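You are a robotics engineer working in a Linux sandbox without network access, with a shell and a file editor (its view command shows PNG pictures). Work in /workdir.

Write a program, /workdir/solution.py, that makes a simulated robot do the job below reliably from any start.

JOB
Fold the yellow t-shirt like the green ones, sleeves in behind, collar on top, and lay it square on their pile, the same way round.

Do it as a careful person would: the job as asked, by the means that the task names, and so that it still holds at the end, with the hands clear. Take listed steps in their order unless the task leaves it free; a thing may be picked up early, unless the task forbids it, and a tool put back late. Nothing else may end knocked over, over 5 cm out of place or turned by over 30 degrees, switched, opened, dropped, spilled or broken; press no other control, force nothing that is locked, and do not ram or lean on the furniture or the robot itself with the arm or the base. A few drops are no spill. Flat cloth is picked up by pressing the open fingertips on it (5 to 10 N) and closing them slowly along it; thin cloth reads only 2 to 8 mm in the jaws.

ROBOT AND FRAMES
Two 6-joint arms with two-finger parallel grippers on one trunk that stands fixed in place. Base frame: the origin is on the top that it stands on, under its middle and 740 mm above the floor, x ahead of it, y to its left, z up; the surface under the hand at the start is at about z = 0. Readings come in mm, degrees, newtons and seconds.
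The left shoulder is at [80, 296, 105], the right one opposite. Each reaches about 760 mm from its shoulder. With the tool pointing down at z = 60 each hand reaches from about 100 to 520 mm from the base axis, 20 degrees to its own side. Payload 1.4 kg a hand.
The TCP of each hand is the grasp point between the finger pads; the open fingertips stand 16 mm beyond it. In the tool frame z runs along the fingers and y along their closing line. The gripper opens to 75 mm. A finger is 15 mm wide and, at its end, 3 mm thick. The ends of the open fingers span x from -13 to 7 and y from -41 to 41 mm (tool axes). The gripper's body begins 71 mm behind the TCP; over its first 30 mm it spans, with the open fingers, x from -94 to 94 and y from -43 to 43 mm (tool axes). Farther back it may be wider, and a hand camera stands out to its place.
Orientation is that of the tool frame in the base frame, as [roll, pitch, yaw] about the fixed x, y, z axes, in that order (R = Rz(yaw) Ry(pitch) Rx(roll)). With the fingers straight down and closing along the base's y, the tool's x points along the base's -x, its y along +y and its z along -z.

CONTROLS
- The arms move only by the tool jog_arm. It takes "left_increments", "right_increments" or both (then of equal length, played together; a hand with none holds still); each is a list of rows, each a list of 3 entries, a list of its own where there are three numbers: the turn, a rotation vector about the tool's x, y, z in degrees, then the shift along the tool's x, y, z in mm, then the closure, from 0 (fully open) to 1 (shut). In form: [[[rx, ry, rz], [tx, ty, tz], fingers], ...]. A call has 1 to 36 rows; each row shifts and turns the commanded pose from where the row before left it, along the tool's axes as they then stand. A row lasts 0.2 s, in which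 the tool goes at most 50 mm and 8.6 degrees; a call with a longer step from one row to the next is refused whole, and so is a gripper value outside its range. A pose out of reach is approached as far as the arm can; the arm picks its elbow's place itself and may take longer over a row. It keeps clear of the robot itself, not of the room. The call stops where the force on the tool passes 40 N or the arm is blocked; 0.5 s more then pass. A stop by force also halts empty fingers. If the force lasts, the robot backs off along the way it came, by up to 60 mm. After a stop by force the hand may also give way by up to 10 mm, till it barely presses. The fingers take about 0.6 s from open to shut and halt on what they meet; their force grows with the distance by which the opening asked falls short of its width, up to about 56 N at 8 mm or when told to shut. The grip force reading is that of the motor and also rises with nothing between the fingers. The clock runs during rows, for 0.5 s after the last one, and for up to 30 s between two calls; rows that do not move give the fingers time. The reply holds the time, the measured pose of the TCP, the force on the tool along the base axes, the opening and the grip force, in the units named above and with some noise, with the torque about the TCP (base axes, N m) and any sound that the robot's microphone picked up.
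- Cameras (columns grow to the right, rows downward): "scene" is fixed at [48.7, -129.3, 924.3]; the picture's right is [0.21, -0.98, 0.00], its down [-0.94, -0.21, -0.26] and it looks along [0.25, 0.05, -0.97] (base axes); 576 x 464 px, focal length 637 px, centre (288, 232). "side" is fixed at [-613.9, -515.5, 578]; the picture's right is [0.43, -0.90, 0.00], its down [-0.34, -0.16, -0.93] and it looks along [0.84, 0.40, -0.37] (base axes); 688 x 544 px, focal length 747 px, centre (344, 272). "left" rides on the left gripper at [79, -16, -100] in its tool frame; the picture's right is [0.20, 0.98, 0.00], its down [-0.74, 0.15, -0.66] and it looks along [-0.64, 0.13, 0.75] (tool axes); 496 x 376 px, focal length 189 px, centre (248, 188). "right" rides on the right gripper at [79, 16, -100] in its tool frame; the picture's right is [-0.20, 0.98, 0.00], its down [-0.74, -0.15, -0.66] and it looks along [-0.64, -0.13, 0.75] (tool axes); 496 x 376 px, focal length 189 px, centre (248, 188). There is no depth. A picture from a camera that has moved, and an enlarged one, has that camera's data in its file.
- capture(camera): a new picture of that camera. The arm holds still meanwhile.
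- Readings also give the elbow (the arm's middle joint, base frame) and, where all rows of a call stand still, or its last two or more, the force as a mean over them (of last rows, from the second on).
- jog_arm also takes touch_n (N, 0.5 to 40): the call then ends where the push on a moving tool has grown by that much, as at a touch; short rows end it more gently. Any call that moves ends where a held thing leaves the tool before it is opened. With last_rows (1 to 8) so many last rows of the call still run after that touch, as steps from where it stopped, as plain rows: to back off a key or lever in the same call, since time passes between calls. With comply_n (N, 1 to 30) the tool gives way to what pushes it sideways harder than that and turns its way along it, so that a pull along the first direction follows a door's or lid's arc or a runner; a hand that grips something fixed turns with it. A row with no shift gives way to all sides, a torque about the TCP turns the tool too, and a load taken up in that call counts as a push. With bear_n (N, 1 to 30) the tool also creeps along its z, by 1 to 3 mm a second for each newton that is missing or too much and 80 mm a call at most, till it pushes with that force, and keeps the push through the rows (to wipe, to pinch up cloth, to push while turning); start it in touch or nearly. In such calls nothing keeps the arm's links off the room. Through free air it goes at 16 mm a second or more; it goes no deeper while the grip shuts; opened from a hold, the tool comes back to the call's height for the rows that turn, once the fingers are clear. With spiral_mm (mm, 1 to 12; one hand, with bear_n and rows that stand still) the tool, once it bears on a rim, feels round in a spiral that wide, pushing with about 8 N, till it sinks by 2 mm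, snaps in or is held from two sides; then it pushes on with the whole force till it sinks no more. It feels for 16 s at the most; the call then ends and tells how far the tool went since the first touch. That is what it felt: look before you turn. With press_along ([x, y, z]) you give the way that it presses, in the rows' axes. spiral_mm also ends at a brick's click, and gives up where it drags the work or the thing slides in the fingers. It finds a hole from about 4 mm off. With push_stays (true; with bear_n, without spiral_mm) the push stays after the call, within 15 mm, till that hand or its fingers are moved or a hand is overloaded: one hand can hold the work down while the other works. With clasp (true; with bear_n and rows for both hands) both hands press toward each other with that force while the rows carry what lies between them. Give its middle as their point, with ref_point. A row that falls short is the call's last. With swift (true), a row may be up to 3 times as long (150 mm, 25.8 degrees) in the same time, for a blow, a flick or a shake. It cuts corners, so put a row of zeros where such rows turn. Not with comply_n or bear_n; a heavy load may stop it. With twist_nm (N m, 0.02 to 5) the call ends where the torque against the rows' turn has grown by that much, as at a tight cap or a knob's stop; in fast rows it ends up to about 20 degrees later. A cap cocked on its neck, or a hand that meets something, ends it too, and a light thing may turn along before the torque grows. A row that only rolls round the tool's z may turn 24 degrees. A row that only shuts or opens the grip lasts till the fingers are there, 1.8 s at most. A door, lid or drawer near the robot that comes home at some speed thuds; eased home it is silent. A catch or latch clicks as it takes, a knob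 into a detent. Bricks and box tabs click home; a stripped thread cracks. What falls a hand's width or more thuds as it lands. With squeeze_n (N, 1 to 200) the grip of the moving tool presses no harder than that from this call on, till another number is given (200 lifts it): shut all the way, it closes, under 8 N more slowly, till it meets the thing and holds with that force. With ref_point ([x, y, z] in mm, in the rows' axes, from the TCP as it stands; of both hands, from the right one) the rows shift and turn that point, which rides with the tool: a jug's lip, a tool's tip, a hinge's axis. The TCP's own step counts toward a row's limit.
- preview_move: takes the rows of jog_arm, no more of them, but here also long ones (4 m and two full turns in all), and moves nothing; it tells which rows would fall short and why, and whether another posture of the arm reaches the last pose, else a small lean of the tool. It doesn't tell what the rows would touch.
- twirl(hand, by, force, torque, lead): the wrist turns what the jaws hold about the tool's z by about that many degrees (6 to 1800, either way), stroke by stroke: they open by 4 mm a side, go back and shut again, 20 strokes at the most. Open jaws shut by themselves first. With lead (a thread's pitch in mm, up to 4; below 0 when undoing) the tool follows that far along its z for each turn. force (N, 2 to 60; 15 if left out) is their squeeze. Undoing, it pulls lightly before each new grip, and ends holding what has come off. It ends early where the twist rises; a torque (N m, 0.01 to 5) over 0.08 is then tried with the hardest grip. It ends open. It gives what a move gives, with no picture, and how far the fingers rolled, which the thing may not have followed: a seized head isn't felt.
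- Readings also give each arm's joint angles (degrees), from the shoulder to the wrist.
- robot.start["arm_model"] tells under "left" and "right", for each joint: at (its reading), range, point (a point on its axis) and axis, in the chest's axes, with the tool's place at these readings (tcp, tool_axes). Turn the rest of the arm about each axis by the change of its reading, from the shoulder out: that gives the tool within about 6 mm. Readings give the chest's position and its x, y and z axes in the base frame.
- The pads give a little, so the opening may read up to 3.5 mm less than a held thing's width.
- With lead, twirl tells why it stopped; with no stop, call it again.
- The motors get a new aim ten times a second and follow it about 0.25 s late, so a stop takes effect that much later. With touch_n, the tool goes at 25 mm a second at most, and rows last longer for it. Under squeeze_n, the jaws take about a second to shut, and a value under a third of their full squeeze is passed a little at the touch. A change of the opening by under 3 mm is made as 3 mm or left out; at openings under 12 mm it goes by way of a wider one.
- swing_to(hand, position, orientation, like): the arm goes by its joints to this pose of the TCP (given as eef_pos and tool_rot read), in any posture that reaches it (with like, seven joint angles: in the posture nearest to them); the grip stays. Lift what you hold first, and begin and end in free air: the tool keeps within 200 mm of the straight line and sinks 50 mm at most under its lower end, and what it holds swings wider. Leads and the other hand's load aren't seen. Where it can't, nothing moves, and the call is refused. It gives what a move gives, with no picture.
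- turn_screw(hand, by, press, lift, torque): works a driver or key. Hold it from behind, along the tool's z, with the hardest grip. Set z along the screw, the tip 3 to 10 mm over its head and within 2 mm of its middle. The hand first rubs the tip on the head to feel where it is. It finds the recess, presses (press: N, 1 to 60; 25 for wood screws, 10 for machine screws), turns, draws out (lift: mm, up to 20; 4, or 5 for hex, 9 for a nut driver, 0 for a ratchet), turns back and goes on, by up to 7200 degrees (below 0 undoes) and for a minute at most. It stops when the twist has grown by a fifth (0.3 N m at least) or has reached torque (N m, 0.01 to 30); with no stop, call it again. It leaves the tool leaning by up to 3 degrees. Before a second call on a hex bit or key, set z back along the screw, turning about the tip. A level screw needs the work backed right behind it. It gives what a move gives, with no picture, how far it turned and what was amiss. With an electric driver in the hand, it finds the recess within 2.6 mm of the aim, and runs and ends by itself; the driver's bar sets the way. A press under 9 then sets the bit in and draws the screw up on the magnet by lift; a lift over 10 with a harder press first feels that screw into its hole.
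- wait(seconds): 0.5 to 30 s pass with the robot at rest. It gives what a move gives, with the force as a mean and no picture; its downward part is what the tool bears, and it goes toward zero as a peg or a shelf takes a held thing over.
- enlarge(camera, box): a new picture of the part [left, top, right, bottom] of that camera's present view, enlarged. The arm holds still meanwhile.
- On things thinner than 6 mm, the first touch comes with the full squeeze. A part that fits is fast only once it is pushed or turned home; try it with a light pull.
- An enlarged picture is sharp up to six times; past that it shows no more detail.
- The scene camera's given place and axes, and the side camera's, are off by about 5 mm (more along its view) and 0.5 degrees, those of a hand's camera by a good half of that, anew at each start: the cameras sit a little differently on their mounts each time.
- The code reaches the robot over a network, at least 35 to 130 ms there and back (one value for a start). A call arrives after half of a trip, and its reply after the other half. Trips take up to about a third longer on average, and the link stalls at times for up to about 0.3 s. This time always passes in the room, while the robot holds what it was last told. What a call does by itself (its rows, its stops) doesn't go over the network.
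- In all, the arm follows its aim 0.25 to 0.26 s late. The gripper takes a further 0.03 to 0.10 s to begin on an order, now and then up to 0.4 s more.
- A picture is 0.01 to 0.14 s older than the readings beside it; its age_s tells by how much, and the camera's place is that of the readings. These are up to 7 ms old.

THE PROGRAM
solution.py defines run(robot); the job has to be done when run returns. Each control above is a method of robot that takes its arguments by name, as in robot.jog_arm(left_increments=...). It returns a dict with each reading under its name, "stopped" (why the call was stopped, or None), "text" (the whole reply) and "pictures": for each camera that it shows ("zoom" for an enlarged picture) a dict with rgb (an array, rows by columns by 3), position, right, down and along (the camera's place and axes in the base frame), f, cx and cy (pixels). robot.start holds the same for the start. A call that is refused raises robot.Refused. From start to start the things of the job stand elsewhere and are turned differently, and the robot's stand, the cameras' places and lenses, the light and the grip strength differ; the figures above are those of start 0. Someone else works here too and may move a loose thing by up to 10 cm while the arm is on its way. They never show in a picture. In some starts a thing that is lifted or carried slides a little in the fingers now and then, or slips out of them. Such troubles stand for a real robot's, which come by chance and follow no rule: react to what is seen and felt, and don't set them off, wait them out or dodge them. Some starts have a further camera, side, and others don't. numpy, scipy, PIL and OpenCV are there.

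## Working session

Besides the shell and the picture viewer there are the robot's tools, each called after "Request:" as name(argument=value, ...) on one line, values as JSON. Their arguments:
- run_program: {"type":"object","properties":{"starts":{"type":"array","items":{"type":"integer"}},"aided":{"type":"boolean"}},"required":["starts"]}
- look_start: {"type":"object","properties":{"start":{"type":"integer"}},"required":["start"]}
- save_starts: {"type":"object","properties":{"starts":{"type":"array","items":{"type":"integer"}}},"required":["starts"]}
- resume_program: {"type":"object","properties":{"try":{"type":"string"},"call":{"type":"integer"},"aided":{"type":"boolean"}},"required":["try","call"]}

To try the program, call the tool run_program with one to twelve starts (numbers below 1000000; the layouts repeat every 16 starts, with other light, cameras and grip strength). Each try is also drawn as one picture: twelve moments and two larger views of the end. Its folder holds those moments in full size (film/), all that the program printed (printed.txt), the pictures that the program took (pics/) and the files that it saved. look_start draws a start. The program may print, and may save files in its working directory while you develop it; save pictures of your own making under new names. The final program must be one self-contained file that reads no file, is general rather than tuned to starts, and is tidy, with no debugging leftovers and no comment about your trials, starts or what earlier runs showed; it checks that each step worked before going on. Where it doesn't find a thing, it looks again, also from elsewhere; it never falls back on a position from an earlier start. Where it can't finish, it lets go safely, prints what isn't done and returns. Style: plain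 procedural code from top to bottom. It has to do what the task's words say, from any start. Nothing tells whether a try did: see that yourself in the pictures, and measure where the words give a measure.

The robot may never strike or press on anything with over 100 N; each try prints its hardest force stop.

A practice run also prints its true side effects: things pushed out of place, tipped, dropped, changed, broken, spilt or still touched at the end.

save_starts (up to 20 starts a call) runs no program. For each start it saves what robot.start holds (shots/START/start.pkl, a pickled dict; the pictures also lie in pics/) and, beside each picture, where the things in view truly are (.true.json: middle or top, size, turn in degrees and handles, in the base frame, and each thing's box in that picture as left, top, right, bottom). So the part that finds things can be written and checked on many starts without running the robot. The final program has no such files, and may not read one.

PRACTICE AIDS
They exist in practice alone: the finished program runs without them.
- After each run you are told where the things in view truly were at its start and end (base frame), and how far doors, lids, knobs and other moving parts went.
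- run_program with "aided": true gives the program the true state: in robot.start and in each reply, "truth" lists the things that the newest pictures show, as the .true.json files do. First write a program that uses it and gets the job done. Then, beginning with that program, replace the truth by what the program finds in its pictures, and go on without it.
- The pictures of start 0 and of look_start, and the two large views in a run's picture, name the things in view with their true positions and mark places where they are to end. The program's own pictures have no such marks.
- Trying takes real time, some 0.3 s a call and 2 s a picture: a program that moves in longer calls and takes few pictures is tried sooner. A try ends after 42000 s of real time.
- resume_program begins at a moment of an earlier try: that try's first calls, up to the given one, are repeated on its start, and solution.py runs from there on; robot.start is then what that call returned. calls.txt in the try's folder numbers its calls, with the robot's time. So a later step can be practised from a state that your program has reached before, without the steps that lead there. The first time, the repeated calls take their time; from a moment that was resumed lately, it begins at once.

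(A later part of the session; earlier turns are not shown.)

```bash
cd /workdir && cat parts/60_fold.py parts/80_job.py
```

```text
# ---------------------------------------------------------------- folding
# The shirt lies face down. Its sides are folded in with their sleeves, and its shoulders are then laid on its hem.

CREASE, SHORT = 85.0, 20.0
FLIP_SPIN = {"left": 90.0, "right": -65.0}


def places_on(body, stations, offsets):
    """Places at stations along the body's middle line and offsets to the left of it."""
    return body["hem"] + np.stack(np.broadcast_arrays(stations, offsets), -1) @ frame_of(body["axis"])


def side_edge(shirt, body, side, stations):
    """How far from the body's middle line the cloth ends on one side (1 left of the axis, -1 right)."""
    return np.nan_to_num(side * edges_along(shirt["points"], body["hem"], body["axis"], stations)[:, int(side > 0)])


def hem_edge(shirt, body, offset):
    """The station at which the cloth begins, at an offset to the left of the body's middle line."""
    starts = edges_along(shirt["points"], body["hem"], -left_of(body["axis"]), np.array([-6.0, 0.0, 6.0]) - offset)[:, 0]
    return np.median(np.nan_to_num(starts))


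def near_hem(shirt, body, side):
    """The place on one side's edge that lies a finger's width from the hem: its station and its offset."""
    offset = side_edge(shirt, body, side, [28.0])[0]
    station = np.clip(hem_edge(shirt, body, side * (offset - 20.0)) + 18.0, 5.0, 60.0)
    return station, side_edge(shirt, body, side, [station])[0]


def on_sleeve(shirt, body, side):
    """The place on one sleeve's edge by which it takes the shoulder along: its station and its offset."""
    stations = np.arange(280.0, 345.0, 5.0)
    offsets = side_edge(shirt, body, side, stations)
    near_mast = np.maximum(118.0 - np.linalg.norm(places_on(body, stations, side * (offsets - 10.0)), axis=1), 0.0)
    best = np.argmax(offsets + 0.6 * stations - 5.0 * near_mast)
    return stations[best], offsets[best]


def draw_to_crease(robot, hands, crease, out, near):
    """Draws a held flap on until its fold lies on the crease's places; each hand minds the places this near to it."""
    for first in (True, False):
        shirt = shirt_in(scene_picture(robot), least=0.05)
        past = reach_past(shirt, crease, out) if shirt else np.full(len(crease), np.nan)
        more = {}
        for hand in hands:
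            mine = np.isfinite(past) & (np.abs((crease - aim[hand][:2]) @ left_of(out)) < near)
            more[hand] = np.clip(2.0 * np.median(past[mine]), -8.0, 60.0) if mine.sum() > 3 else SHORT * first
        log("  past", last["time"], np.nan_to_num(past[::2], nan=99).round().astype(int).tolist(), np.round(list(more.values())))  # DEV
        if first or max(more.values()) > 8.0:
            if not carry(robot, {h: [changed(aim[h], aim[h][:2] - more[h] * out, aim[h][2] - 8.0 * first)] for h in hands}, 80.0):
                return False
    return True


def to_fold_in(shirt, body, side):
    """The places on one side's edge by which it has to be folded in: hand -> (station, offset)."""
    stations = np.arange(15.0, body["length"] - 30.0, 5.0)
    offsets = side_edge(shirt, body, side, stations)
    excess = offsets - CREASE
    log("STRIP", last["time"], side, offsets[::4].round().astype(int).tolist(), excess.max().round())  # DEV
    if np.percentile(excess, 30.0) > 40.0:
        return {"left": near_hem(shirt, body, side), "right": on_sleeve(shirt, body, side)}
    k = np.argmax(excess)
    return {"left" if stations[k] < 200.0 else "right": (stations[k], offsets[k])} if excess[k] > 18.0 else {}


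def fold_in(robot, body, side, places):
    """Folds one side's edge in over the back. places: hand -> (station, offset) on that edge."""
    out = side * left_of(body["axis"])
    wishes = {h: (places_on(body, station, side * (offset - 20.0)), heading(out), 30.0) for h, (station, offset) in places.items()}
    held = take_hold(robot, grips_for(wishes), {hand: -out for hand in places}, dict.fromkeys(places, 20.0))
    if held is None:
        return
    routes = {}
    for hand, (station, offset) in places.items():
        hold, depth = held[hand]
        beyond = offset - CREASE
        step = max(2.0 * (beyond - depth) - SHORT * (1.0 if station < 200.0 else 1.8), beyond + 10.0)
        routes[hand] = arc(hand, hold, -step * out, 18.0 if station < 200.0 else 22.0, 0.42, 30.0)
    stations = np.arange(20.0, 380.0, 10.0)
    if carry(robot, routes, 140.0) and draw_to_crease(robot, places, places_on(body, stations, side * CREASE), out, 110.0):
        let_go(robot, {hand: -18.0 * out for hand in places}, gap=20.0)


def fold_sides(robot, shirt, body):
    """Folds both sides with their sleeves in behind. Returns the strip as it is seen, or None if it is not straight."""
    for folds_left in range(5, -1, -1):
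        side, places = max(((side, to_fold_in(shirt, body, side)) for side in (-1.0, 1.0)), key=lambda wish: len(wish[1]))
        if not places or not folds_left:
            break
        fold_in(robot, body, side, places)
        shirt = look(robot)
    stations = np.arange(200.0, 370.0, 10.0)
    width = np.median(side_edge(shirt, body, -1.0, stations) + side_edge(shirt, body, 1.0, stations))
    return shirt if not places and width > FOLDED[1] - 36.0 else None


def corner_ways(axis, degrees):
    """For each hand the way out of its corner of the collar's end, so far round from the axis toward that hand."""
    aside = -np.sign(left_of(axis) @ ALONG) * left_of(axis)
    return {hand: toward(degrees) @ [axis, side * aside] for hand, side in SIDE.items()}


def take_corners(robot, corners, ways, depths, least=0.0, aside=0.0):
    """Pinches two corners (hand -> corner), each along its way out; the left hand makes room for the right."""
    held = {}
    for hand in SIDE:
        grips = grips_for({hand: (corners[hand] - depths[hand] * ways[hand], heading(ways[hand]), 0.0)}, 2.0)
        hold = take_hold(robot, grips, {hand: -ways[hand]}, {hand: depths[hand]}, depths[hand] + 16.0, least, aside)
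        if hold is None:
            return None
        held[hand] = hold[hand][0]
        if hand == "left" and not carry(robot, {hand: [changed(held[hand], z=20.0, tilt=50.0)]}, 200.0):
            return None
    return held


def fold_over(robot, strip, body):
    """Lifts the strip by its shoulders, which draws the hem within easy reach, and lays them on the hem's corners.

    Returns for each hand the place on its side's edge that lies a finger's width from the hem; None if it has failed."""
    axis, across = body["axis"], left_of(body["axis"])
    corners = {hand: end_of(strip, way) for hand, way in corner_ways(axis, 65.0).items()}
    held = take_corners(robot, {h: corners[h] + 10.0 * (axis + s * across) for h, s in SIDE.items()}, corner_ways(axis, 45.0), dict.fromkeys(SIDE, 22.0))
    if held is None:
        return None

    def routes_by(*steps):
        return leaned_apart({h: [carried(h, hold, hold[:2] + step - 3.0 * SIDE[h] * across, z, turn=share * FLIP_SPIN[h]) for step, z, share in steps]
                             for h, hold in held.items()})

    if not carry(robot, routes_by((0.0, 40.0, 0.0), (10.0 * axis, 120.0, 0.3), (10.0 * axis, 200.0, 0.5)), 170.0):
        return None
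    show("  lifted")  # DEV
    shirt = shirt_in(scene_picture(robot), least=0.05) or strip
    lower = {"hem": places_on(body, np.mean([hem_edge(shirt, body, offset) for offset in (-45.0, 0.0, 45.0)]), 0.0), "axis": axis}
    stations = np.arange(20.0, 90.0, 10.0)
    middle = 0.5 * np.median(side_edge(shirt, lower, 1.0, stations) - side_edge(shirt, lower, -1.0, stations))
    step = places_on(lower, 10.0, middle) - np.mean(list(corners.values()), axis=0)
    hems = {h: places_on(lower, *np.multiply(near_hem(shirt, lower, -s), [1.0, -s])) for h, s in SIDE.items()}
    log("HALF", last["time"], round(lower["hem"] @ OUT), round(middle), (frame_of(axis) @ step).round(), [((c - body["hem"]) @ frame_of(axis).T).round() for c in corners.values()], [((v[:2] - body["hem"]) @ frame_of(axis).T).round() for v in held.values()], [near_hem(shirt, lower, s) for s in (-1., 1.)])  # DEV
    laying = ((170.0, 200.0, 0.6), (85.0, 135.0, 0.85), (25.0, 70.0, 1.0), (0.0, 36.0, 1.0))
    if not set_down(robot, routes_by(*[(step + back * axis, z, share) for back, z, share in laying]), 170.0):
        return None
    show("  half")  # DEV
    let_go(robot, {hand: 22.0 * way for hand, way in corner_ways(-axis, 35.0).items()}, gap=20.0)
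    return hems


def fold_up(robot, shirt, body):
    """Folds the flat shirt. Returns how it is seen then, with its box and its hem's corners; None if it is not neat."""
    shirt = fold_sides(robot, shirt, body)
    if shirt is None:
        return None
    for _ in range(2):
        hems = fold_over(robot, shirt, body)
        shirt = look(robot)
        box = box_of(shirt, -body["axis"])
        boxed(box)  # DEV
        if box["size"][0] < body["length"] - 30.0:
            break
    neat = (np.abs(box["size"] - FOLDED + [8.0, 4.0]) < [24.0, 26.0]).all() and box["fill"] > 0.88 and box["out"] < 20.0
    return {**shirt, **box, "hems": hems} if hems and (neat or room["lenient"]) else None


# ---------------------------------------------------------------- the job

def get_ready(robot):
    """Takes in how the arms and the cameras stand, and clears the view of the table."""
    last.update(robot.start)
    for hand in SIDE:
        aim[hand] = measured(hand)
    pictures = robot.start["pictures"]
    room["scene error"] = scene_error(pictures["scene"])
    room["side"] = pictures.get("side")  # DEV
    axes, picture = axes_of("right", aim["right"])[0], pictures["right"]
    room["right lens"] = {**picture, "position": (np.asarray(picture["position"], float) - aim["right"][:3]) @ axes,
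                          **{k: np.asarray(picture[k], float) @ axes for k in ("right", "down", "along")}}
    let_go(robot)


def do_job(robot):
    """Spreads, folds and stacks the shirt; begins again from the table while the result is not neat."""
    get_ready(robot)
    room["lenient"] = True  # DEV
    fault, heaped = "the t-shirt is not folded", True
    while last["time"] < PATIENCE:
        pack = fold_up(robot, *spread_out(robot, heaped))
        heaped = False
        if pack is None:
            log("BAD FOLD"); return  # DEV
            continue
        pile = find_pile(robot)
        lay_on_pile(robot, pack, pile)
        shirt = square_up(robot, pack, pile)
        fault = fault_of(shirt, pile)
        log("FAULT", fault); return  # DEV
        if fault is None:
            return
        if shirt and last["time"] < PATIENCE - 250.0:
            take_off(robot, shirt, pile)
        elif shirt:
            break
        let_go(robot)
    raise Unfinished(fault)


def run(robot):
    try:
        do_job(robot)
        print("The t-shirt lies folded on the pile.")
    except Unfinished as why:
        log("UNFINISHED", why)  # DEV
        print("Not done:", why)
    let_go(robot)
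```

```bash
cd /workdir && cat parts/70_stack.py
```

```text
# ---------------------------------------------------------------- onto the pile
# The folded shirt is hung by the corners of its collar's end and laid on the pile, crease first. Where the left
# hand doesn't reach far enough for that, the right hand then draws it home by its crease.

CORNER, TAUT = 80.0, 9.0


def view_of(xy, radius=165.0):
    """The pose from which the right hand's camera sees all round a place, as straight from above as it can."""
    steps = np.arange(-200.0, 201.0, 40.0)
    ranges = (xy[0] + steps, xy[1] + steps, np.arange(230.0, 451.0, 55.0), np.arange(15.0, 76.0, 15.0), np.arange(-45.0, 46.0, 15.0),
              np.arange(-105.0, 106.0, 35.0), (opening(14.0),))
    poses = np.stack(np.meshgrid(*ranges, indexing="ij"), -1).reshape(-1, 7)
    axes, lens = axes_of("right", poses), room["right lens"]
    rim = np.array([[*(xy + radius * toward(a)), PILE_TOP] for a in np.arange(0.0, 360.0, 30.0)])
    pixels, depth = project(lens, (rim - poses[:, None, :3]) @ axes)
    column, row = np.abs(pixels[..., 0] - lens["cx"]), pixels[..., 1] - lens["cy"]
    seen = (depth > 50.0) & (column < lens["cx"] - 20.0) & (row > 15.0 - lens["cy"]) & (row < np.minimum(1.3 * column - 55.0, 70.0))
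    sight = poses[:, :3] + axes @ lens["position"] - [*xy, PILE_TOP]
    cost = 25.0 * (~seen).sum(1) + np.degrees(np.arccos(sight[:, 2] / np.linalg.norm(sight, axis=1)))
    poses = poses[np.argsort(cost + 0.02 * np.abs(poses[:, 5]) + 0.05 * np.abs(poses[:, 4]))[:10000]]
    return poses[np.argmax(slack("right", poses) >= 4.0)]


def look_from(robot, pose):
    """A picture of the right hand's camera from a pose."""
    move(robot, {"right": route_to("right", pose, 150.0)}, speed=300.0, rest=2)
    reply = robot.capture(camera="right")
    told(reply)  # DEV
    return reply["pictures"]["right"]


def set_right(robot, middle, axis):
    """The pile's middle as the right hand finds it from close above the right corner of its crease, or None."""
    to_middle, found = PILE_CORNER @ frame_of(axis), None
    axes = Rot.from_euler("z", heading(axis) - 90.0, degrees=True).as_matrix() @ DOWN
    for _ in range(3):
        pose = pose_of("right", np.array([*(middle - 0.5 * to_middle), PILE_TOP + 50.0]), axes, opening(14.0))
        corner = pile_corner(look_from(robot, tipped("right", pose, -to_middle, 25.0)), measured("right")[:3], axis)
        log("  corner", corner is not None and (frame_of(axis) @ (corner + to_middle - middle)).round())  # DEV
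        if corner is None or np.linalg.norm(corner + to_middle - middle) > 100.0:
            break
        found, guess, middle = corner + to_middle, middle, corner + to_middle
        if np.linalg.norm(found - guess) < 30.0:
            break
    return found


def find_pile(robot):
    """The pile, with the pose from which it was seen from above."""
    for guess in (spot(590.0, 60.0), spot(600.0, -130.0), spot(600.0, 250.0), spot(400.0, 100.0)):
        for _ in range(3):
            pose = view_of(guess)
            picture, tips = look_from(robot, pose), measured("right")[:3]
            pile = pile_in(picture, tips)
            if pile is None:
                break
            if pile["sure"] and np.linalg.norm(pile["middle"] - guess) < 70.0:
                closer = pile_in(picture, tips, set_right(robot, pile["middle"], pile["axis"]))
                return {**(closer if closer["sure"] else pile), "view": pose}
            guess = pile["middle"]
    raise Unfinished("the pile of green t-shirts can't be seen")


def holds_at(hand, seam, point, axis, slant):
    """Poses that hold a corner of the collar's end while the shirt trails from it at a slant; and their costs.

    seam is the line, in the tool's axes, along which the cloth leaves the fingers; it may bend about this line."""
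    poses = np.array([[*point, tilt, lean, 0.0, 1.0] for tilt in np.arange(-20.0, 111.0, 4.0) for lean in np.arange(-56.0, 57.0, 4.0)])
    down, inward = -np.array([*toward(slant)[1] * axis, toward(slant)[0]]), np.array([*-SIDE[hand] * left_of(axis), 0.0])
    ahead, along = frame_of(toward(CORNER)) @ [down, inward]
    seen = along @ axes_of(hand, poses)
    poses[:, 5] = np.clip(wrap(np.degrees(np.arctan2(seen[:, 1], seen[:, 0])) - heading(seam)), -135.0, 25.0)
    poses = np.vstack([changed(np.zeros(7), spin=roll) + poses for roll in (0.0, 15.0, 30.0)])
    axes = axes_of(hand, poses)
    off = axes @ seam - along
    cost = (off ** 2).sum(1) - axes[:, :, 2] @ (0.5 * ahead - {"left": 0.3, "right": 1.6}[hand] * UP)
    cost -= 3.0 * np.minimum(slack(hand, poses) - 1.0, 0.0)
    best = np.argsort(cost)[np.arange(30) ** 2]
    return poses[best], cost[best]


def best_pair(left, right):
    """Of poses with costs for the left hand and for the right, the best two that keep the arms apart."""
    i, j = np.indices((len(left[0]), len(right[0]))).reshape(2, -1)
    best = np.argmin(left[1][i] + right[1][j] - 0.1 * np.minimum(arms_apart(left[0][i], right[0][j]) - 32.0, 0.0))
    return {"left": left[0][i[best]], "right": right[0][j[best]]}


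def laying_routes(held, box, middle, axis, ground):
    """Routes that hang the folded shirt from its collar's end, and lay it down, crease first, with this middle and axis.

    ground is the height on which the collar comes to lie."""
    places = {h: frame_of(box["axis"]) @ (hold[:2] - box["middle"]) + [0.0, TAUT * SIDE[h]] for h, hold in held.items()}
    length = 0.5 * (box["size"][0] + places["left"][0] + places["right"][0])
    turn, low, high = wrap(heading(axis) - heading(box["axis"])), ground + 30.0, PILE_TOP + length + 25.0
    ways = corner_ways(box["axis"], CORNER)
    seams = {h: -SIDE[h] * left_of(ways[h]) @ axes_of(h, hold)[0, :2] for h, hold in held.items()}

    def step(at, way, back, z, slant):
        return best_pair(*(holds_at(h, seams[h], [*(at + (places[h] - [back, 0.0]) @ frame_of(way)), z], way, slant) for h in SIDE))

    pairs = [{"left": aim["left"], "right": changed(held["right"], z=24.0)}, step(box["middle"], box["axis"], 35.0, 100.0, 45.0),
             step(box["middle"], box["axis"], 120.0, 175.0, 0.0)]
    pairs += [step((1.0 - s) * box["middle"] + s * middle, toward(heading(box["axis"]) + s * turn), back, high, 0.0)
              for s, back in ((0.0, 150.0), (0.5, 150.0), (1.0, length))]
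    pairs += [step(middle, axis, share * length, low + rise * (high - low), slant)
              for share, rise, slant in ((0.98, 0.82, 0.0), (0.55, 0.52, 25.0), (0.18, 0.16, 60.0), (0.0, 0.0, 80.0))]
    return {h: [pair[h] for pair in pairs] for h in SIDE}


def nearest_laying(robot, held, box, pile):
    """The laying routes that leave the shirt as little short of home as both arms allow."""
    frame, tried = frame_of(pile["axis"]), []
    shorts = np.array([(ahead, aside) for ahead in np.arange(0.0, 201.0, 15.0) for aside in np.arange(0.0, 181.0, 15.0)])
    for short in shorts[np.argsort(shorts @ [1.0, 2.2] + 60.0 * (shorts > 0.0).sum(1))]:
        middle = pile["middle"] + short @ frame
        if max(reach("left", middle + [-105.0, 62.0] @ frame) - 780.0, reach("left", middle + [75.0, 62.0] @ frame) - 768.0) > 0.0 or len(tried) > 5:
            continue
        routes = laying_routes(held, box, middle, pile["axis"], np.interp(short[0], [45.0, 110.0], [PILE_TOP, 8.0]))
        poses = {h: np.array(route[1:]) for h, route in routes.items()}
        margin = min([slack(h, poses[h]).min() for h in SIDE] + [arms_apart(poses["left"], poses["right"]).min() - 26.0])
        log("TURN", short, round(heading(pile["axis"])), round(margin), *[str(poses[h][:, 3:6].round().astype(int).tolist()).replace(", ", ",") for h in SIDE])  # DEV
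        if margin >= 0.0 and can_follow(robot, routes):
            return routes
        tried.append((min(margin, 0.0), routes))
    return max(tried, key=lambda t: t[0])[1]


def take_pack(robot, pack):
    """Pinches the folded shirt at the two corners where its shoulders lie on its hem, with all their layers."""
    axis, ways = pack["axis"], corner_ways(pack["axis"], CORNER)
    frame, corners, depths = {"hem": pack["middle"], "axis": axis}, {}, {}
    for hand, side in SIDE.items():
        hem = frame_of(axis) @ (pack["hems"][hand] - pack["middle"])
        station = np.clip(hem[0] - 3.0, 0.5 * pack["size"][0] - 55.0, 0.5 * pack["size"][0] - 28.0)
        edge = side_edge(pack, frame, side, [station])[0]
        corners[hand], depths[hand] = places_on(frame, station, side * edge), np.clip(edge - side * hem[1] + 24.0, 30.0, 44.0)
        log("  holds", hand, hem.round(), round(station), round(edge))  # DEV
    return take_corners(robot, corners, ways, depths, 3.3, -10.0 * axis)


def lay_on_pile(robot, pack, pile):
    """Hangs the folded shirt from its collar's end and lays it on the pile, as far as both hands reach."""
    held = take_pack(robot, pack)
    if held is None:
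        return False
    routes = nearest_laying(robot, held, pack, pile)
    if not carry(robot, {h: route[:3] for h, route in routes.items()}, 200.0):
        return False
    seen = shirt_in(scene_picture(robot), least=0.05)
    show("  raised"); log("  left behind", seen and ((seen["points"] - 0.5 * (held["left"] + held["right"])[:2]) @ pack["axis"]).max().round())  # DEV
    if not carry(robot, {h: route[3:6] for h, route in routes.items()}, 200.0, rest=1):
        return False
    show("  hung"); peek(robot)  # DEV
    if not set_down(robot, {h: route[6:] for h, route in routes.items()}, 150.0):
        return False
    show("  laid"); peek(robot)  # DEV
    away = {"left": -40.0 * toward(facing("left", aim["left"])), "right": 14.0 * corner_ways(pile["axis"], CORNER)["right"]}
    let_go(robot, away, gap=28.0, stay=True)
    let_go(robot, hands=["left"])
    return True


def draw_by_edge(robot, at, step):
    """Draws the shirt over the pile by a step, holding it at the middle of the edge that leads."""
    way = unit(step)
    grips = grips_for({"right": (at - 26.0 * way, heading(way), 0.0)}, PILE_TOP + 6.0)
    held = take_hold(robot, grips, {"right": -way}, gap=52.0)
    if held is None:
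        return
    hold = held["right"][0]
    if set_down(robot, {"right": [carried("right", hold, hold[:2] + share * step, hold[2] + 18.0) for share in (0.0, 0.7, 1.0)]}, 90.0):
        show("  drawn", ["right"])  # DEV
        let_go(robot, {"right": 6.0 * way}, gap=40.0, hands=["right"], stay=True)


def square_up(robot, pack, pile):
    """Draws the shirt, along and across, until it lies in the middle of the pile. Returns it as it is seen then, or None."""
    frame, half = frame_of(pile["axis"]), 0.5 * pack["size"]
    for pulls_left in range(3, -1, -1):
        shirt = shirt_on(robot, pile)
        if shirt is None:
            return None
        low, high = np.percentile((shirt["points"] - pile["middle"]) @ frame.T, [1.5, 98.5], axis=0)
        off = np.where(low + high > 70.0, low + 0.97 * half, np.where(low + high < -70.0, high - 0.97 * half, 0.5 * (low + high)))
        log("OFF", last["time"], off.round(), low.round(), high.round())  # DEV
        k = np.argmax(np.abs(off))
        if abs(off[k]) < 14.0 or not pulls_left or not face_up(shirt):
            break
        step = -off[k] * frame[k]
        step -= np.clip(off[1 - k], -0.15 * abs(off[k]), 0.15 * abs(off[k])) * frame[1 - k]
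        draw_by_edge(robot, pile["middle"] + off @ frame - np.sign(off[k]) * half[k] * frame[k], step)
    return shirt


def shirt_on(robot, pile):
    """The yellow shirt as it is seen from above the pile, or None."""
    picture = look_from(robot, pile["view"])
    return shirt_in(drooped(picture, measured("right")[:3], pile["droop"]), PILE_TOP + 16.0)


def fault_of(shirt, pile):
    """What is wrong with the way the shirt lies on the pile, or None."""
    if shirt is None:
        return "the t-shirt is not on the pile"
    box, frame = box_of(shirt, pile["axis"]), frame_of(pile["axis"])
    shift, turn = frame @ (box["middle"] - pile["middle"]), wrap(heading(box["axis"]) - heading(pile["axis"]))
    boxed(box); log("FINAL", shift.round(), round(turn), box["size"].round())  # DEV
    if not face_up(shirt) or (box["middle"] - shirt["print"].mean(0)) @ pile["axis"] < 10.0:
        return "the t-shirt is not the same way round as the others"
    if (np.abs(box["size"] - FOLDED) > 25.0).any() or box["fill"] < 0.86 or box["out"] > 16.0:
        return "the t-shirt is not folded neatly to the size of the others"
    if (np.abs(shift) + 0.5 * np.abs(box["size"] - FOLDED) > 25.0).any() or abs(turn) > 10.0:
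        return "the t-shirt does not lie square on the pile"
    return None


def take_off(robot, shirt, pile):
    """Lifts the shirt off the pile, as far as it lies on it, and lays it on the table."""
    local = np.abs((shirt["points"] - pile["middle"]) @ frame_of(pile["axis"]).T)
    above = shirt["points"][(local < 0.5 * FOLDED - 20.0).all(1)]
    if len(above) * CELL ** 2 < 3000.0:
        return
    xy = above.mean(0)
    grips = grips_for({"right": (xy, facing("right", xy) + 90.0, 45.0)}, PILE_TOP + 10.0)
    if take_hold(robot, grips, {"right": pile["axis"]}) and carry(robot, {"right": [held_at("right", xy, 400.0)]}, 200.0):
        draw_out(robot)
```

```bash
cd /workdir && cat parts/40_pile.py parts/50_spread.py; cat bs.py sv2.py rv2.py | head -150
```

```text
# ---------------------------------------------------------------- the pile
# A folded shirt is known by its middle and the direction to its collar.

PILE_TOP = 40.0
FOLDED = np.array([228.0, 186.0])
PILE_CORNER = np.array([112.0, 88.0])
HALF_TOP = np.array([[-110.0, 0.0], [-109.0, 76.0], [-99.0, 86.0], [88.0, 89.0], [98.0, 63.0], [110.0, 50.0], [100.0, 24.0], [98.0, 0.0]])


def frame_of(axis):
    return np.array([axis, left_of(axis)])


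def rays_to_plane(picture, pixels, z):
    """Where pixels (n, 2) lie on a level plane."""
    slopes = (pixels - [picture["cx"], picture["cy"]]) / picture["f"]
    rays = slopes @ np.array([picture["right"], picture["down"]], float) + picture["along"]
    position = np.asarray(picture["position"], float)
    return position[:2] + rays[:, :2] * ((z - position[2]) / np.minimum(rays[:, 2:], -1e-3))


def green_mask(colours, shown):
    """Where the green cloth is, and where there is light enough to tell."""
    light = colours.sum(-1)
    r, g, b = np.moveaxis(np.log(colours + 4.0), -1, 0)
    lit = shown & (light > 0.3 * np.percentile(light[shown], 70))
    return (g - r > max(np.percentile((g - r)[lit], 20.0) + 0.14, 0.04)) & (g - b > 0.04), lit


def green_top(picture):
    """The upper face of the pile: places that it covers, places of its print, and pixels of its free edge."""
    colours, shown = sample(picture, GRID, PILE_TOP)
    if (shown & on_table(GRID)).sum() < 5000:
        return None
    greenish, lit = green_mask(colours, shown & on_table(GRID))
    green, light = largest_patch(lit & greenish), colours.sum(-1)
    if green.sum() * CELL ** 2 < 5000.0:
        return None
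    blue = lit & (colours[..., 2] > 1.16 * colours[..., 1]) & ndimage.binary_dilation(green, iterations=8)
    top = largest_patch(green & (light > 0.72 * np.median(light[green])) | ndimage.binary_dilation(blue, iterations=2))
    hidden = ~shown | ndimage.binary_opening(~lit & ~greenish, iterations=3)
    free = top & ~ndimage.binary_erosion(top) & ~ndimage.binary_dilation(hidden, iterations=4)
    if blue.sum() < 30 or free.sum() < 60:
        return None
    return GRID[top], GRID[blue], project(picture, np.column_stack([GRID[free], np.full(free.sum(), PILE_TOP)]))[0][::2]


def pile_corner(picture, tips, axis):
    """Where the right corner of the pile's crease lies, as the fingertips will find it; None if it doesn't show."""
    steps = np.arange(-140.0, 140.0, CELL)
    colours, shown = sample(picture, tips[:2] + steps[:, None, None] * axis + steps[None, :, None] * left_of(axis), PILE_TOP - 4.0)
    greenish, lit = green_mask(colours, shown)
    green = largest_patch(greenish & lit)
    columns = np.flatnonzero(green.any(0))
    if len(columns) < 25:
        return None
    return tips[:2] + np.median(steps[np.argmax(green[:, columns[10:40]], axis=0)]) * axis + steps[columns[0]] * left_of(axis)


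def off_outline(points, middle, axis):
    """How far points lie from the outline of a folded shirt."""
    local = np.stack([(points - middle) @ axis, np.abs((points - middle) @ left_of(axis))], 1)
    return segment_distance(local[:, None], HALF_TOP[:-1], HALF_TOP[1:]).min(1)


def drooped(picture, tips, droop):
    """A hand's picture, with the hand turned about its fingertips (degrees about x and y) and raised (mm) by droop."""
    turn, lever = np.array([droop[0], droop[1], 0.0]), np.asarray(picture["position"], float) - tips
    return remounted(picture, np.concatenate([Rot.from_rotvec(turn, degrees=True).apply(lever) - lever + droop[2] * UP, turn]))


def pile_in(picture, tips, known=None):
    """The pile in a hand's picture, as the fingertips will find it, with the hand's droop; None if it doesn't show.

    known is where its middle has been found from close by."""
    top = green_top(picture)
    if top is None:
        return None
    covered, printed, edge = top

    def misfit(x):
        off = off_outline(rays_to_plane(drooped(picture, tips, x[3:]), edge, PILE_TOP), x[:2], toward(x[2]))
        return np.concatenate([off / 4.0, x[3:] / [3.0, 3.0, 10.0], np.tile((x[:2] - known) / 4.0, 20) if known is not None else []])

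    middle = covered.mean(0)
    to_collar = middle - printed.mean(0)
    fits = [optimize.least_squares(misfit, [*middle, heading(to_collar) + turn, 0.0, 0.0, 0.0], loss="soft_l1", f_scale=0.7, max_nfev=25)
            for turn in (-40.0, 0.0, 40.0)]
    x = min(fits, key=lambda fit: fit.cost).x
    fit = np.percentile(misfit(x)[:len(edge)], 80)
    sure = np.linalg.norm(to_collar - 43.0 * toward(x[2])) < 15.0 and fit < 1.5 and np.abs(x[3:5]).max() < 10.0
    log("PILE", last.get("time"), x.round(1), (4.0 * fit).round(1), sure)  # DEV
    return {"middle": x[:2] if sure else middle, "axis": toward(x[2]), "droop": x[3:], "sure": sure}


# ---------------------------------------------------------------- spreading the shirt out
# The shirt is laid face down between the robot and the wall, with its hem toward the wall.

OUT = room["wall"][0][:2]
ALONG = -left_of(OUT)
MIDDLE, HEM, HEM_SPAN = 213.0, 430.0, 282.0
PATIENCE = 900.0


def spot(along, out):
    return along * ALONG + out * OUT


def scene_picture(robot):
    reply = robot.capture(camera="scene")
    told(reply)  # DEV
    return remounted(reply["pictures"]["scene"], room["scene error"])


def look(robot):
    """The yellow shirt as it lies; if the scene camera misses it, the right hand's camera looks round."""
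    shirt = shirt_in(scene_picture(robot))
    if shirt is None:
        let_go(robot)
        shirt = shirt_in(scene_picture(robot))
    for along in (MIDDLE, MIDDLE + 250.0, MIDDLE - 200.0):
        if shirt is None:
            shirt = shirt_in(look_from(robot, view_of(spot(along, 200.0))))
    if shirt is None:
        raise Unfinished("the yellow t-shirt can't be seen")
    return shirt


def face_up(shirt):
    return len(shirt["print"]) * CELL ** 2 > 300.0


def end_of(shirt, way):
    """The shirt's farthest end in a direction."""
    return shirt["points"][np.argmax(shirt["points"] @ way)]


def far_end(shirt, hold):
    """Of the ends that lie far from where the shirt was drawn to, the one most to the left."""
    distances = np.linalg.norm(shirt["outline"] - hold, axis=1)
    ends = shirt["outline"][(distances == ndimage.maximum_filter1d(distances, 21, mode="wrap")) & (distances > 0.78 * distances.max())]
    return ends[np.argmax(ends @ left_of(shirt["points"].mean(0) - hold))]


def open_hem(shirt):
    """The hem's corners (hand -> corner) and the way from them to the collar, if the hem lies open; else None."""
    found, offsets = [], np.arange(-110.0, 111.0, 10.0)
    for turn in np.arange(-180.0, 180.0, 15.0):
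        a, b = (end_of(shirt, toward(heading(OUT) + turn + k)) for k in (39.0, -39.0))
        if not 255.0 < np.linalg.norm(b - a) < 345.0:
            continue
        middle, axis = 0.5 * (a + b), -left_of(unit(b - a))
        edge = edges_along(shirt["points"], middle, -left_of(axis), offsets)[:, 0]
        askew = np.abs(edges_along(shirt["points"], middle, axis, [50.0, 90.0, 130.0]) - [-153.0, 153.0])
        square = (askew < 45.0).all() and shirt["area"] > 85000.0
        if (np.abs(edge) < 35.0).all() and (square or np.abs(edge).mean() < 18.0 and stitched(shirt, middle, axis, offsets, edge)):
            cost = np.abs(edge).mean() + 0.1 * min(abs(turn), 90.0) + (0.5 * askew.mean() if square else 130.0 - 0.25 * np.linalg.norm(b - a))
            found.append((cost, dict(zip(SIDE, sorted((a, b), key=lambda p: -p[1]))), axis))
    return min(found, key=lambda f: f[0])[1:] if found else None


def lies_flat(shirt, least_width):
    """The body's frame if the shirt lies spread out and face down where it can be folded, else None."""
    if shirt["area"] < 400.0 * least_width or face_up(shirt):
        return None
    body = body_frame(shirt, -OUT)
    widths = np.diff(edges_along(shirt["points"], body["hem"], body["axis"], np.arange(40.0, 230.0, 20.0)))
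    log("  flat", round(shirt["area"] / 1e3), round(body["width"]), round(body["length"]), np.abs(widths - body["width"]).max().round(), (body["hem"] @ np.array([ALONG, OUT]).T).round(), round(heading(-body["axis"])))  # DEV
    in_place = abs(body["hem"] @ ALONG - MIDDLE) < 30.0 and abs(body["hem"] @ OUT - HEM) < 28.0 and -body["axis"] @ OUT > 0.985
    whole = least_width < body["width"] < 340.0 and 405.0 < body["length"] < 450.0 and (np.abs(widths - body["width"]) < 24.0).all()
    return body if in_place and whole else None


def take_ends(robot, shirt, ends):
    """Pinches the shirt just inside ends of it (hand -> end). False if a hand gets no hold."""
    inward = {h: unit(shirt["points"][np.linalg.norm(shirt["points"] - end, axis=1) < 60.0].mean(0) - end) for h, end in ends.items()}
    wishes = {h: (end + 22.0 * inward[h], heading(inward[h]), 90.0) for h, end in ends.items()}
    return take_hold(robot, grips_for(wishes), inward) is not None


def take_loose_end(robot, shirt):
    """Pinches the loose end that lies over a heap at its deepest notch: lightly, and deeper if the hand stays empty."""
    sides = spatial.ConvexHull(shirt["outline"]).equations
    depths = -(shirt["outline"] @ sides[:, :2].T + sides[:, 2])
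    notch = np.argmax(depths.min(1))
    inward = -sides[np.argmin(depths[notch]), :2]
    xy = shirt["outline"][notch] + 19.0 * inward
    for z in (18.0, 12.0, 6.0):
        grips = grips_for({"right": (xy, facing("right", xy) + 90.0, 45.0)}, z)
        if grips and pinch(robot, grips, {"right": inward}, gap=45.0, clear=60.0, press=False) and holds("right"):
            return True
        let_go(robot, gap=40.0, hands=["right"], stay=True)
    return False


def draw_out(robot):
    """Hangs the shirt from the right hand and lays it down long, so that its far end lies before the left hand."""
    ways = [(aim["right"][:2], max(aim["right"][2], 120.0)), (spot(235.0, 174.0), 420.0), (spot(172.0, 253.0), 510.0),
            (spot(95.0, 360.0), 490.0), (spot(371.0, -21.0), 25.0)]
    return carry(robot, {"right": [held_at("right", xy, z) for xy, z in ways]}, 260.0)


def take_lowest_end(robot, shirt):
    """Draws a crumpled shirt out by any end that the right hand gets hold of, and takes the end that hung lowest."""
    ends = (end_of(shirt, toward(heading(ALONG) + turn)) for turn in (0.0, 60.0, -60.0, 120.0, 180.0))
    if not any(take_ends(robot, shirt, {"right": end}) for end in ends) or not draw_out(robot):
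        return False
    hold = aim["right"][:2]
    let_go(robot)
    shirt = look(robot)
    return take_ends(robot, shirt, {"right": far_end(shirt, hold)})


def span():
    return np.linalg.norm(measured("left")[:2] - measured("right")[:2])


def abreast(width, *places):
    """Routes that keep the hands side by side, a width apart, through places (way out from the robot, height)."""
    return {h: [held_at(h, spot(MIDDLE - 0.5 * s * width, out), z) for out, z in places] for h, s in SIDE.items()}


def lay_by_ends(robot, shirt, ends):
    """Takes ends of the shirt (hand -> end), hangs it taut between the hands and lays it down toward the robot."""
    if not take_ends(robot, shirt, ends):
        return
    width = np.clip(span() - 20.0, 220.0, 410.0)
    if not carry(robot, abreast(width, (275.0, 300.0), (400.0, 380.0), (420.0, 360.0)), 240.0, rest=2):
        return
    lag = width - span()
    while width < 400.0 and width - span() < lag + 16.0:
        width += 20.0
        if not carry(robot, abreast(width, (420.0, 360.0)), 120.0):
            return
        log("  widen", round(width), round(span()))  # DEV
    width = min(width, span() + lag)
    routes = abreast(width, (395.0, 340.0))
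    if carry(robot, {h: routes[h] + end for h, end in abreast(width - 20.0, (115.0, 22.0)).items()}, 260.0):
        let_go(robot)


def lay_by_hem(robot, corners, axis):
    """Hangs the shirt from its hem's corners (hand -> corner) and lays it down away from the robot."""
    inward = {h: unit(unit(corners[OTHER[h]] - corners[h]) + axis) for h in SIDE}
    held = take_hold(robot, grips_for({h: (corners[h] + 22.0 * inward[h], heading(axis), 90.0) for h in SIDE}), inward)
    if held is None:
        return
    routes = abreast(HEM_SPAN, (250.0, 400.0), (75.0, 480.0))
    if not carry(robot, {h: [held_at(h, aim[h][:2] + 20.0 * axis, 80.0)] + routes[h] for h in SIDE}, 260.0, rest=2):
        return
    routes = abreast(HEM_SPAN, (HEM - 420.0, 450.0), (HEM - 36.0, 48.0), (HEM - 16.0, 12.0))
    for hand, route in routes.items():
        hold = held[hand][0]
        for pose in route[1:]:
            pose[2] += hold[2] + max(droop_of(hand, pose) - droop_of(hand, hold), 0.0)
    if carry(robot, routes, 260.0):
        let_go(robot, {hand: 8.0 * OUT for hand in SIDE})


def next_ends(shirt, laid_by_hem):
    """The two ends by which a shirt that lies partly open is to be hung next."""
    ends = {h: end_of(shirt, -s * ALONG - 0.4 * OUT) for h, s in SIDE.items()}
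    if not laid_by_hem:
        apex = end_of(shirt, OUT)
        return {**ends, "left" if apex @ ALONG < MIDDLE else "right": apex}
    return {"left": end_of(shirt, OUT - ALONG), "right": ends["left"]} if face_up(shirt) else ends


def spread_out(robot, heaped):
    """Brings the shirt to lie flat and face down. Returns how it is seen and its body's frame."""
    lays = []
    while last["time"] < PATIENCE:
        shirt = look(robot)
        body = lies_flat(shirt, 298.0 if lays.count("hem") < 2 else 285.0)
        log("LOOK", last["time"], "area", round(shirt["area"] / 1e3), "print", len(shirt["print"]), lays)  # DEV
        if body:
            return shirt, body
        hem, laid_by_hem = open_hem(shirt), lays[-1:] == ["hem"]
        if hem and lays[-2:] != ["hem", "hem"] and not (laid_by_hem and face_up(shirt)):
            lays.append("hem")
            lay_by_hem(robot, *hem)
        elif 0 < lays.count("ends") < (7 if shirt["area"] > 90000.0 else 3) and shirt["area"] > 50000.0:
            lays.append("ends")
            lay_by_ends(robot, shirt, next_ends(shirt, laid_by_hem))
        elif (heaped and take_loose_end(robot, shirt) or take_lowest_end(robot, shirt)) and draw_out(robot):
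            lays = ["ends"]
            shirt = look(robot)
            lay_by_ends(robot, shirt, {"left": far_end(shirt, aim["right"][:2])})
        heaped = False
        let_go(robot)
    raise Unfinished("the t-shirt would not spread out flat")
from sv2 import *
import sys
def stages(d):
    """pack, raised, hung (right cam), laid (right cam), views after"""
    k=d.split('start')[1]; b=d[5:8]; fs=scenes(b,k); out=[]
    if 'raised' not in open(d+'/log.txt').read(): return None
    for f in fs[-3:]: out.append(cv2.resize(tt(load(f),50,390,40,400,1.1),(290,300)))
    n=int(fs[-1].split('/')[-1][:3]); rs=[f for f in sorted(glob.glob(d+'/pics/*_right.png')) if int(f.split('/')[-1][:3])>n]
    for f in rs[:2]: out.append(cv2.resize(cv2.imread(f)[:260,80:420],(330,300)))
    vs=[f for f in rs[2:]]
    for f in (vs[:1]+vs[-1:]):
        im=cv2.imread(f); h=cv2.cvtColor(im,cv2.COLOR_BGR2HSV).astype(int); m=(im[...,0].astype(int)>im[...,2]+12)&(h[...,1]>70)&(h[...,2]>40); m[240:]=0
        y,x=(np.median(np.nonzero(m),axis=1) if m.sum()>5 else (150,150)); x=int(np.clip(x,85,410)); y=int(np.clip(y,85,290))
        out.append(cv2.resize(im[y-85:y+85,x-85:x+85],(300,300),interpolation=cv2.INTER_CUBIC))
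    while len(out)<7: out.append(np.zeros((300,300,3),np.uint8))
    cv2.putText(out[0],k,(3,20),0,0.7,(0,0,255),2)
    r=np.hstack(out); return cv2.resize(r,(2000,280))
if __name__=='__main__':
    rows=[stages(f'runs/{sys.argv[1]}_start{k}') for k in sys.argv[2:]]
    cv2.imwrite('v/a.png',np.vstack([r for r in rows if r is not None]))
import sys,glob,re,json
from util import *
OUT=np.array([.70,.714]); AL=np.array([.714,-.70])
def tt(p,t0,t1,n0,n1,s=1.25,z=8):
    N,T=np.meshgrid(np.arange(n1,n0,-s),np.arange(t0,t1,s),indexing='ij')
    P=np.concatenate([N[...,None]*OUT+T[...,None]*AL,np.full(N.shape+(1,),z)],-1)
    uv=proj(p,P).astype(np.float32)
    return cv2.remap(np.ascontiguousarray(p['rgb'][:,:,::-1]),uv[...,0]-.5,uv[...,1]-.5,cv2.INTER_CUBIC)
def scenes(b,k): return [f for f in sorted(glob.glob(f'runs/{b}_start{k}/pics/*_scene.png')) if '/000_' not in f]
def sheet(b,ks,idx=None,cols=8,box=(-40,480,-40,520),s=2.2,out='v/a.png'):
    rows=[]
    for k in ks:
        fs=scenes(b,k); sel=fs if idx is None else [fs[i] if -len(fs)<=i<len(fs) else None for i in idx]
        ims=[]
        for f in sel:
            if f is None: ims.append(np.zeros((10,10,3),np.uint8)); continue
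            im=tt(load(f),*box,s); cv2.putText(im,f'{k} '+f.split('/')[-1][:3],(3,14),0,0.5,(0,0,255),1); ims.append(im)
        while idx is None and len(ims)%cols: ims.append(np.zeros((10,10,3),np.uint8))
        rows+=ims
    cv2.imwrite(out,grid(rows,cols))
from sv2 import *
from fv import final_view
from rv import local
def view(d,nz=4,nh=8):
    zs=[cv2.resize(cv2.imread(f),(480,440)) for f in sorted(glob.glob(d+'/pics/*zoom.png'))[-nz:]] if nz else []
    rs=[cv2.resize(cv2.imread(f),(480,364)) for f in sorted(glob.glob(d+'/pics/*_right.png')+glob.glob(d+'/pics/*_left.png'))[-nh:]]
    f=final_view(d,0.87)
    cv2.imwrite('v/a.png',grid(zs+rs[:-1]+([f] if f is not None else rs[-1:]),4))
if __name__=='__main__':
    view(sys.argv[1],*map(int,sys.argv[2:])); local(sys.argv[1])
```

View /workdir/start0/pics/000_scene.png

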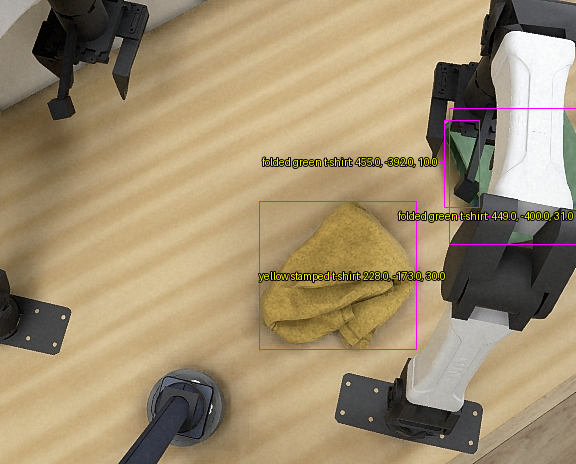

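View /workdir/start0/pics/000_side.png

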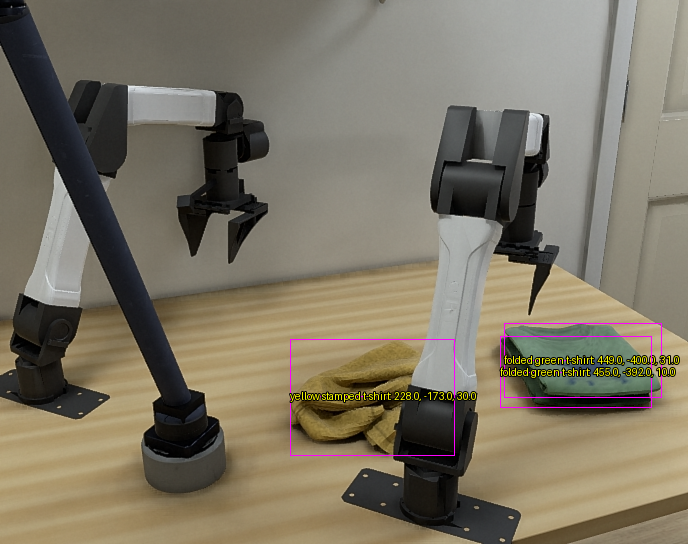

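```bash
cd /workdir && ls runs | tr '\n' ' '; echo; grep -H "FINAL" runs/02[3-9]*/log.txt runs/030*/log.txt | sed 's/runs.//;s/.log.txt//' ; echo; cut -c1-230 runs/030_start48/log.txt | grep -v "hover\|  edge\|TURN" | tail -42
```

```text
002_start5 003_start5 004_start3 004_start5 004_start6 004_start9 005_start5 005_start7 006_start0 006_start1 006_start10 006_start11 006_start2 006_start3 006_start4 006_start5 006_start6 006_start7 006_start8 006_start9 007_start0 007_start1 007_start10 007_start11 007_start2 007_start3 007_start4 007_start5 007_start6 007_start7 007_start8 007_start9 008_start1 008_start10 008_start5 009_start1 009_start10 010_start0 010_start1 010_start10 010_start11 010_start2 010_start3 010_start4 010_start5 010_start6 010_start7 010_start8 010_start9 011_start9 012_start9 013_start9 014_start9 015_start9 016_start0 016_start1 016_start10 016_start11 016_start2 016_start3 016_start4 016_start5 016_start6 016_start7 016_start8 016_start9 017_start0 017_start1 017_start10 017_start11 017_start2 017_start3 017_start4 017_start5 017_start6 017_start7 017_start8 017_start9 018_start16 018_start17 018_start18 018_start19 018_start20 018_start21 018_start22 018_start23 018_start24 018_start25 018_start26 018_start27 019_start32 019_start33 019_start34 019_start35 019_start36 019_start37 019_start38 019_start39 019_start40 019_start41 019_start42 019_start43 020_start32 021_start32 022_start32 023_start32 024_start32 025_start32 026_start32 027_start32 028_start32 029_start32 030_start48 030_start49 030_start52 030_start55 030_start58 030_start59 
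023_start32:FINAL [  5. -12.] -1 [220. 198.]
025_start32:FINAL [-3. 14.] 4 [242. 231.]
028_start32:FINAL [ 5. 42.] 0 [205. 126.]
029_start32:FINAL [ 17. -12.] -6 [187. 194.]
030_start48:FINAL [-17.  25.] -20 [291. 200.]
030_start49:FINAL [5. 4.] -20 [185. 219.]
030_start55:FINAL [ 11. -11.] -5 [213. 188.]
030_start58:FINAL [7. 5.] -4 [206. 216.]
030_start59:FINAL [-12.  10.] 13 [204. 192.]

  half 125.5 l [344,149,43,18,-6,-31] e[-2,0,7] gap 2.2 r [441,43,50,13,21,104] e[-1,-7,14] gap 2.0
   truth [[[379,110,17],[407,81,17],[370,-11,16],[296,120,9]],[417,110,2],0.28,44,[[208,21,26],[324,-94,23],[469,39,15],[328,175,27]]]
BOX 130.5 [338.  42.] 47 [215. 190.] 0.99 13
   truth [[[379,110,17],[407,81,17],[370,-11,16],[296,120,9]],[417,110,2],0.28,44,[[208,21,26],[324,-94,23],[469,39,15],[328,175,27]]]
PILE 134.9 [ 487.6 -396.8   29.7   -0.8   -7.    -5.3] 1.5 True
   truth [[[379,110,17],[407,81,17],[370,-11,16],[296,120,9]],[417,110,2],0.28,44,[[208,21,26],[324,-94,23],[469,39,15],[328,175,27]]]
  corner [-30.  12.]
   truth [[[379,110,17],[407,81,17],[370,-11,16],[296,120,9]],[417,110,2],0.28,44,[[208,21,26],[324,-94,23],[469,39,15],[328,175,27]]]
  corner [-2. -4.]
PILE 140.2 [ 456.4 -405.3   29.    -2.7   -0.5   12.5] 1.9 True
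  holds left [59. 85.] 56 99
  holds right [ 61. -81.] 58 97
  pinch 146.2 l [326,122,9,1,-1,-71] e[-5,2,18] gap 4.7
  pinch 154.1 r [432,38,10,23,5,-12] e[16,2,23] gap 6.0
  preview []
   truth [[[386,106,19],[407,80,17],[366,-15,55],[299,49,113]],[318,16,166],0.24,217,[[212,2,38],[340,-105,39],[461,43,4],[331,148,2]]]
  raised 157.5 l [238,31,175,73,11,-6] e[-3,-4,0] gap 4.5 r [339,-49,166,29,53,-57] e[0,2,-9] gap 4.5
  left behind 34.0
  hung 161.2 l [324,-399,233,89,9,-1] e[-4,2,10] gap 4.5 r [391,-511,208,42,56,-53] e[-5,1,-15] gap 4.3
   truth [[[342,-263,18],[372,-271,16],[419,-472,101],[362,-400,160]],[389,-442,229],0.26,270,[[298,-456,109],[386,-536,177],[437,-276,14],[274,-256,2]]]
   truth [[[342,-263,18],[372,-271,16],[419,-472,101],[368,-408,161]],[389,-442,230],0.26,270,[[297,-456,109],[386,-536,177],[437,-276,14],[274,-256,2]]]
  laid 165.0 l [467,-327,79,78,-10,-74] e[3,0,9] gap 4.5 r [528,-435,67,11,19,-55] e[-7,3,-3] gap 4.3
   truth [[[338,-271,18],[367,-276,15],[433,-448,42],[437,-368,42]],[530,-370,43],0.33,90,[[278,-399,47],[550,-444,68],[508,-303,81],[267,-271,2]]]
   truth [[[338,-271,18],[367,-276,15],[433,-448,43],[437,-368,42]],[530,-370,43],0.33,90,[[278,-400,47],[550,-445,68],[528,-324,52],[267,-271,2]]]
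   truth [[[333,-273,18],[361,-278,17],[436,-431,43],[428,-351,42]],[521,-340,43],0.32,88,[[270,-402,40],[561,-414,42],[510,-292,43],[263,-271,2]]]
   green [444.0, -381.0, 31.0] -52.0
OFF 173.7 [-13.  28.] [-127.  -64.] [101. 172.]
  pinch 179.1 r [454,-451,44,3,4,-58] e[-4,-7,20] gap 4.2
  drawn 181.5 r [475,-477,59,3,2,-59] e[-1,5,-5] gap 3.8
   truth [[[311,-289,18],[340,-287,13],[450,-437,43],[430,-353,43]],[531,-346,43],0.35,83,[[286,-431,42],[576,-410,48],[516,-297,43],[244,-306,2]]]
OFF 185.7 [-18.  12.] [-140.  -80.] [103. 156.]
  pinch 190.9 r [502,-365,41,4,-6,-119] e[4,-7,18] gap 3.6
  drawn 193.4 r [518,-357,61,1,0,-117] e[4,-7,-3] gap 3.5
   truth [[[313,-293,17],[339,-289,12],[452,-436,42],[442,-351,43]],[555,-349,43],0.35,82,[[281,-412,44],[593,-410,39],[509,-270,48],[243,-313,2]]]
OFF 197.6 [-8. 14.] [-136.  -78.] [120. 153.]
  pinch 203.1 r [465,-460,45,6,9,-58] e[-4,-6,21] gap 4.4
  drawn 205.1 r [475,-472,61,3,2,-59] e[-1,1,-5] gap 3.8
   truth [[[307,-300,18],[336,-298,12],[457,-438,43],[443,-353,42]],[562,-352,43],0.35,81,[[442,-490,51],[590,-418,25],[502,-269,50],[241,-329,2]]]
OFF 209.5 [-10.  30.] [-139.  -83.] [119. 143.]
BOX 209.5 [ 429. -392.] 9 [291. 200.] 0.8 15
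FINAL [-17.  25.] -20 [291. 200.]
FAULT the t-shirt is not the same way round as the others
```

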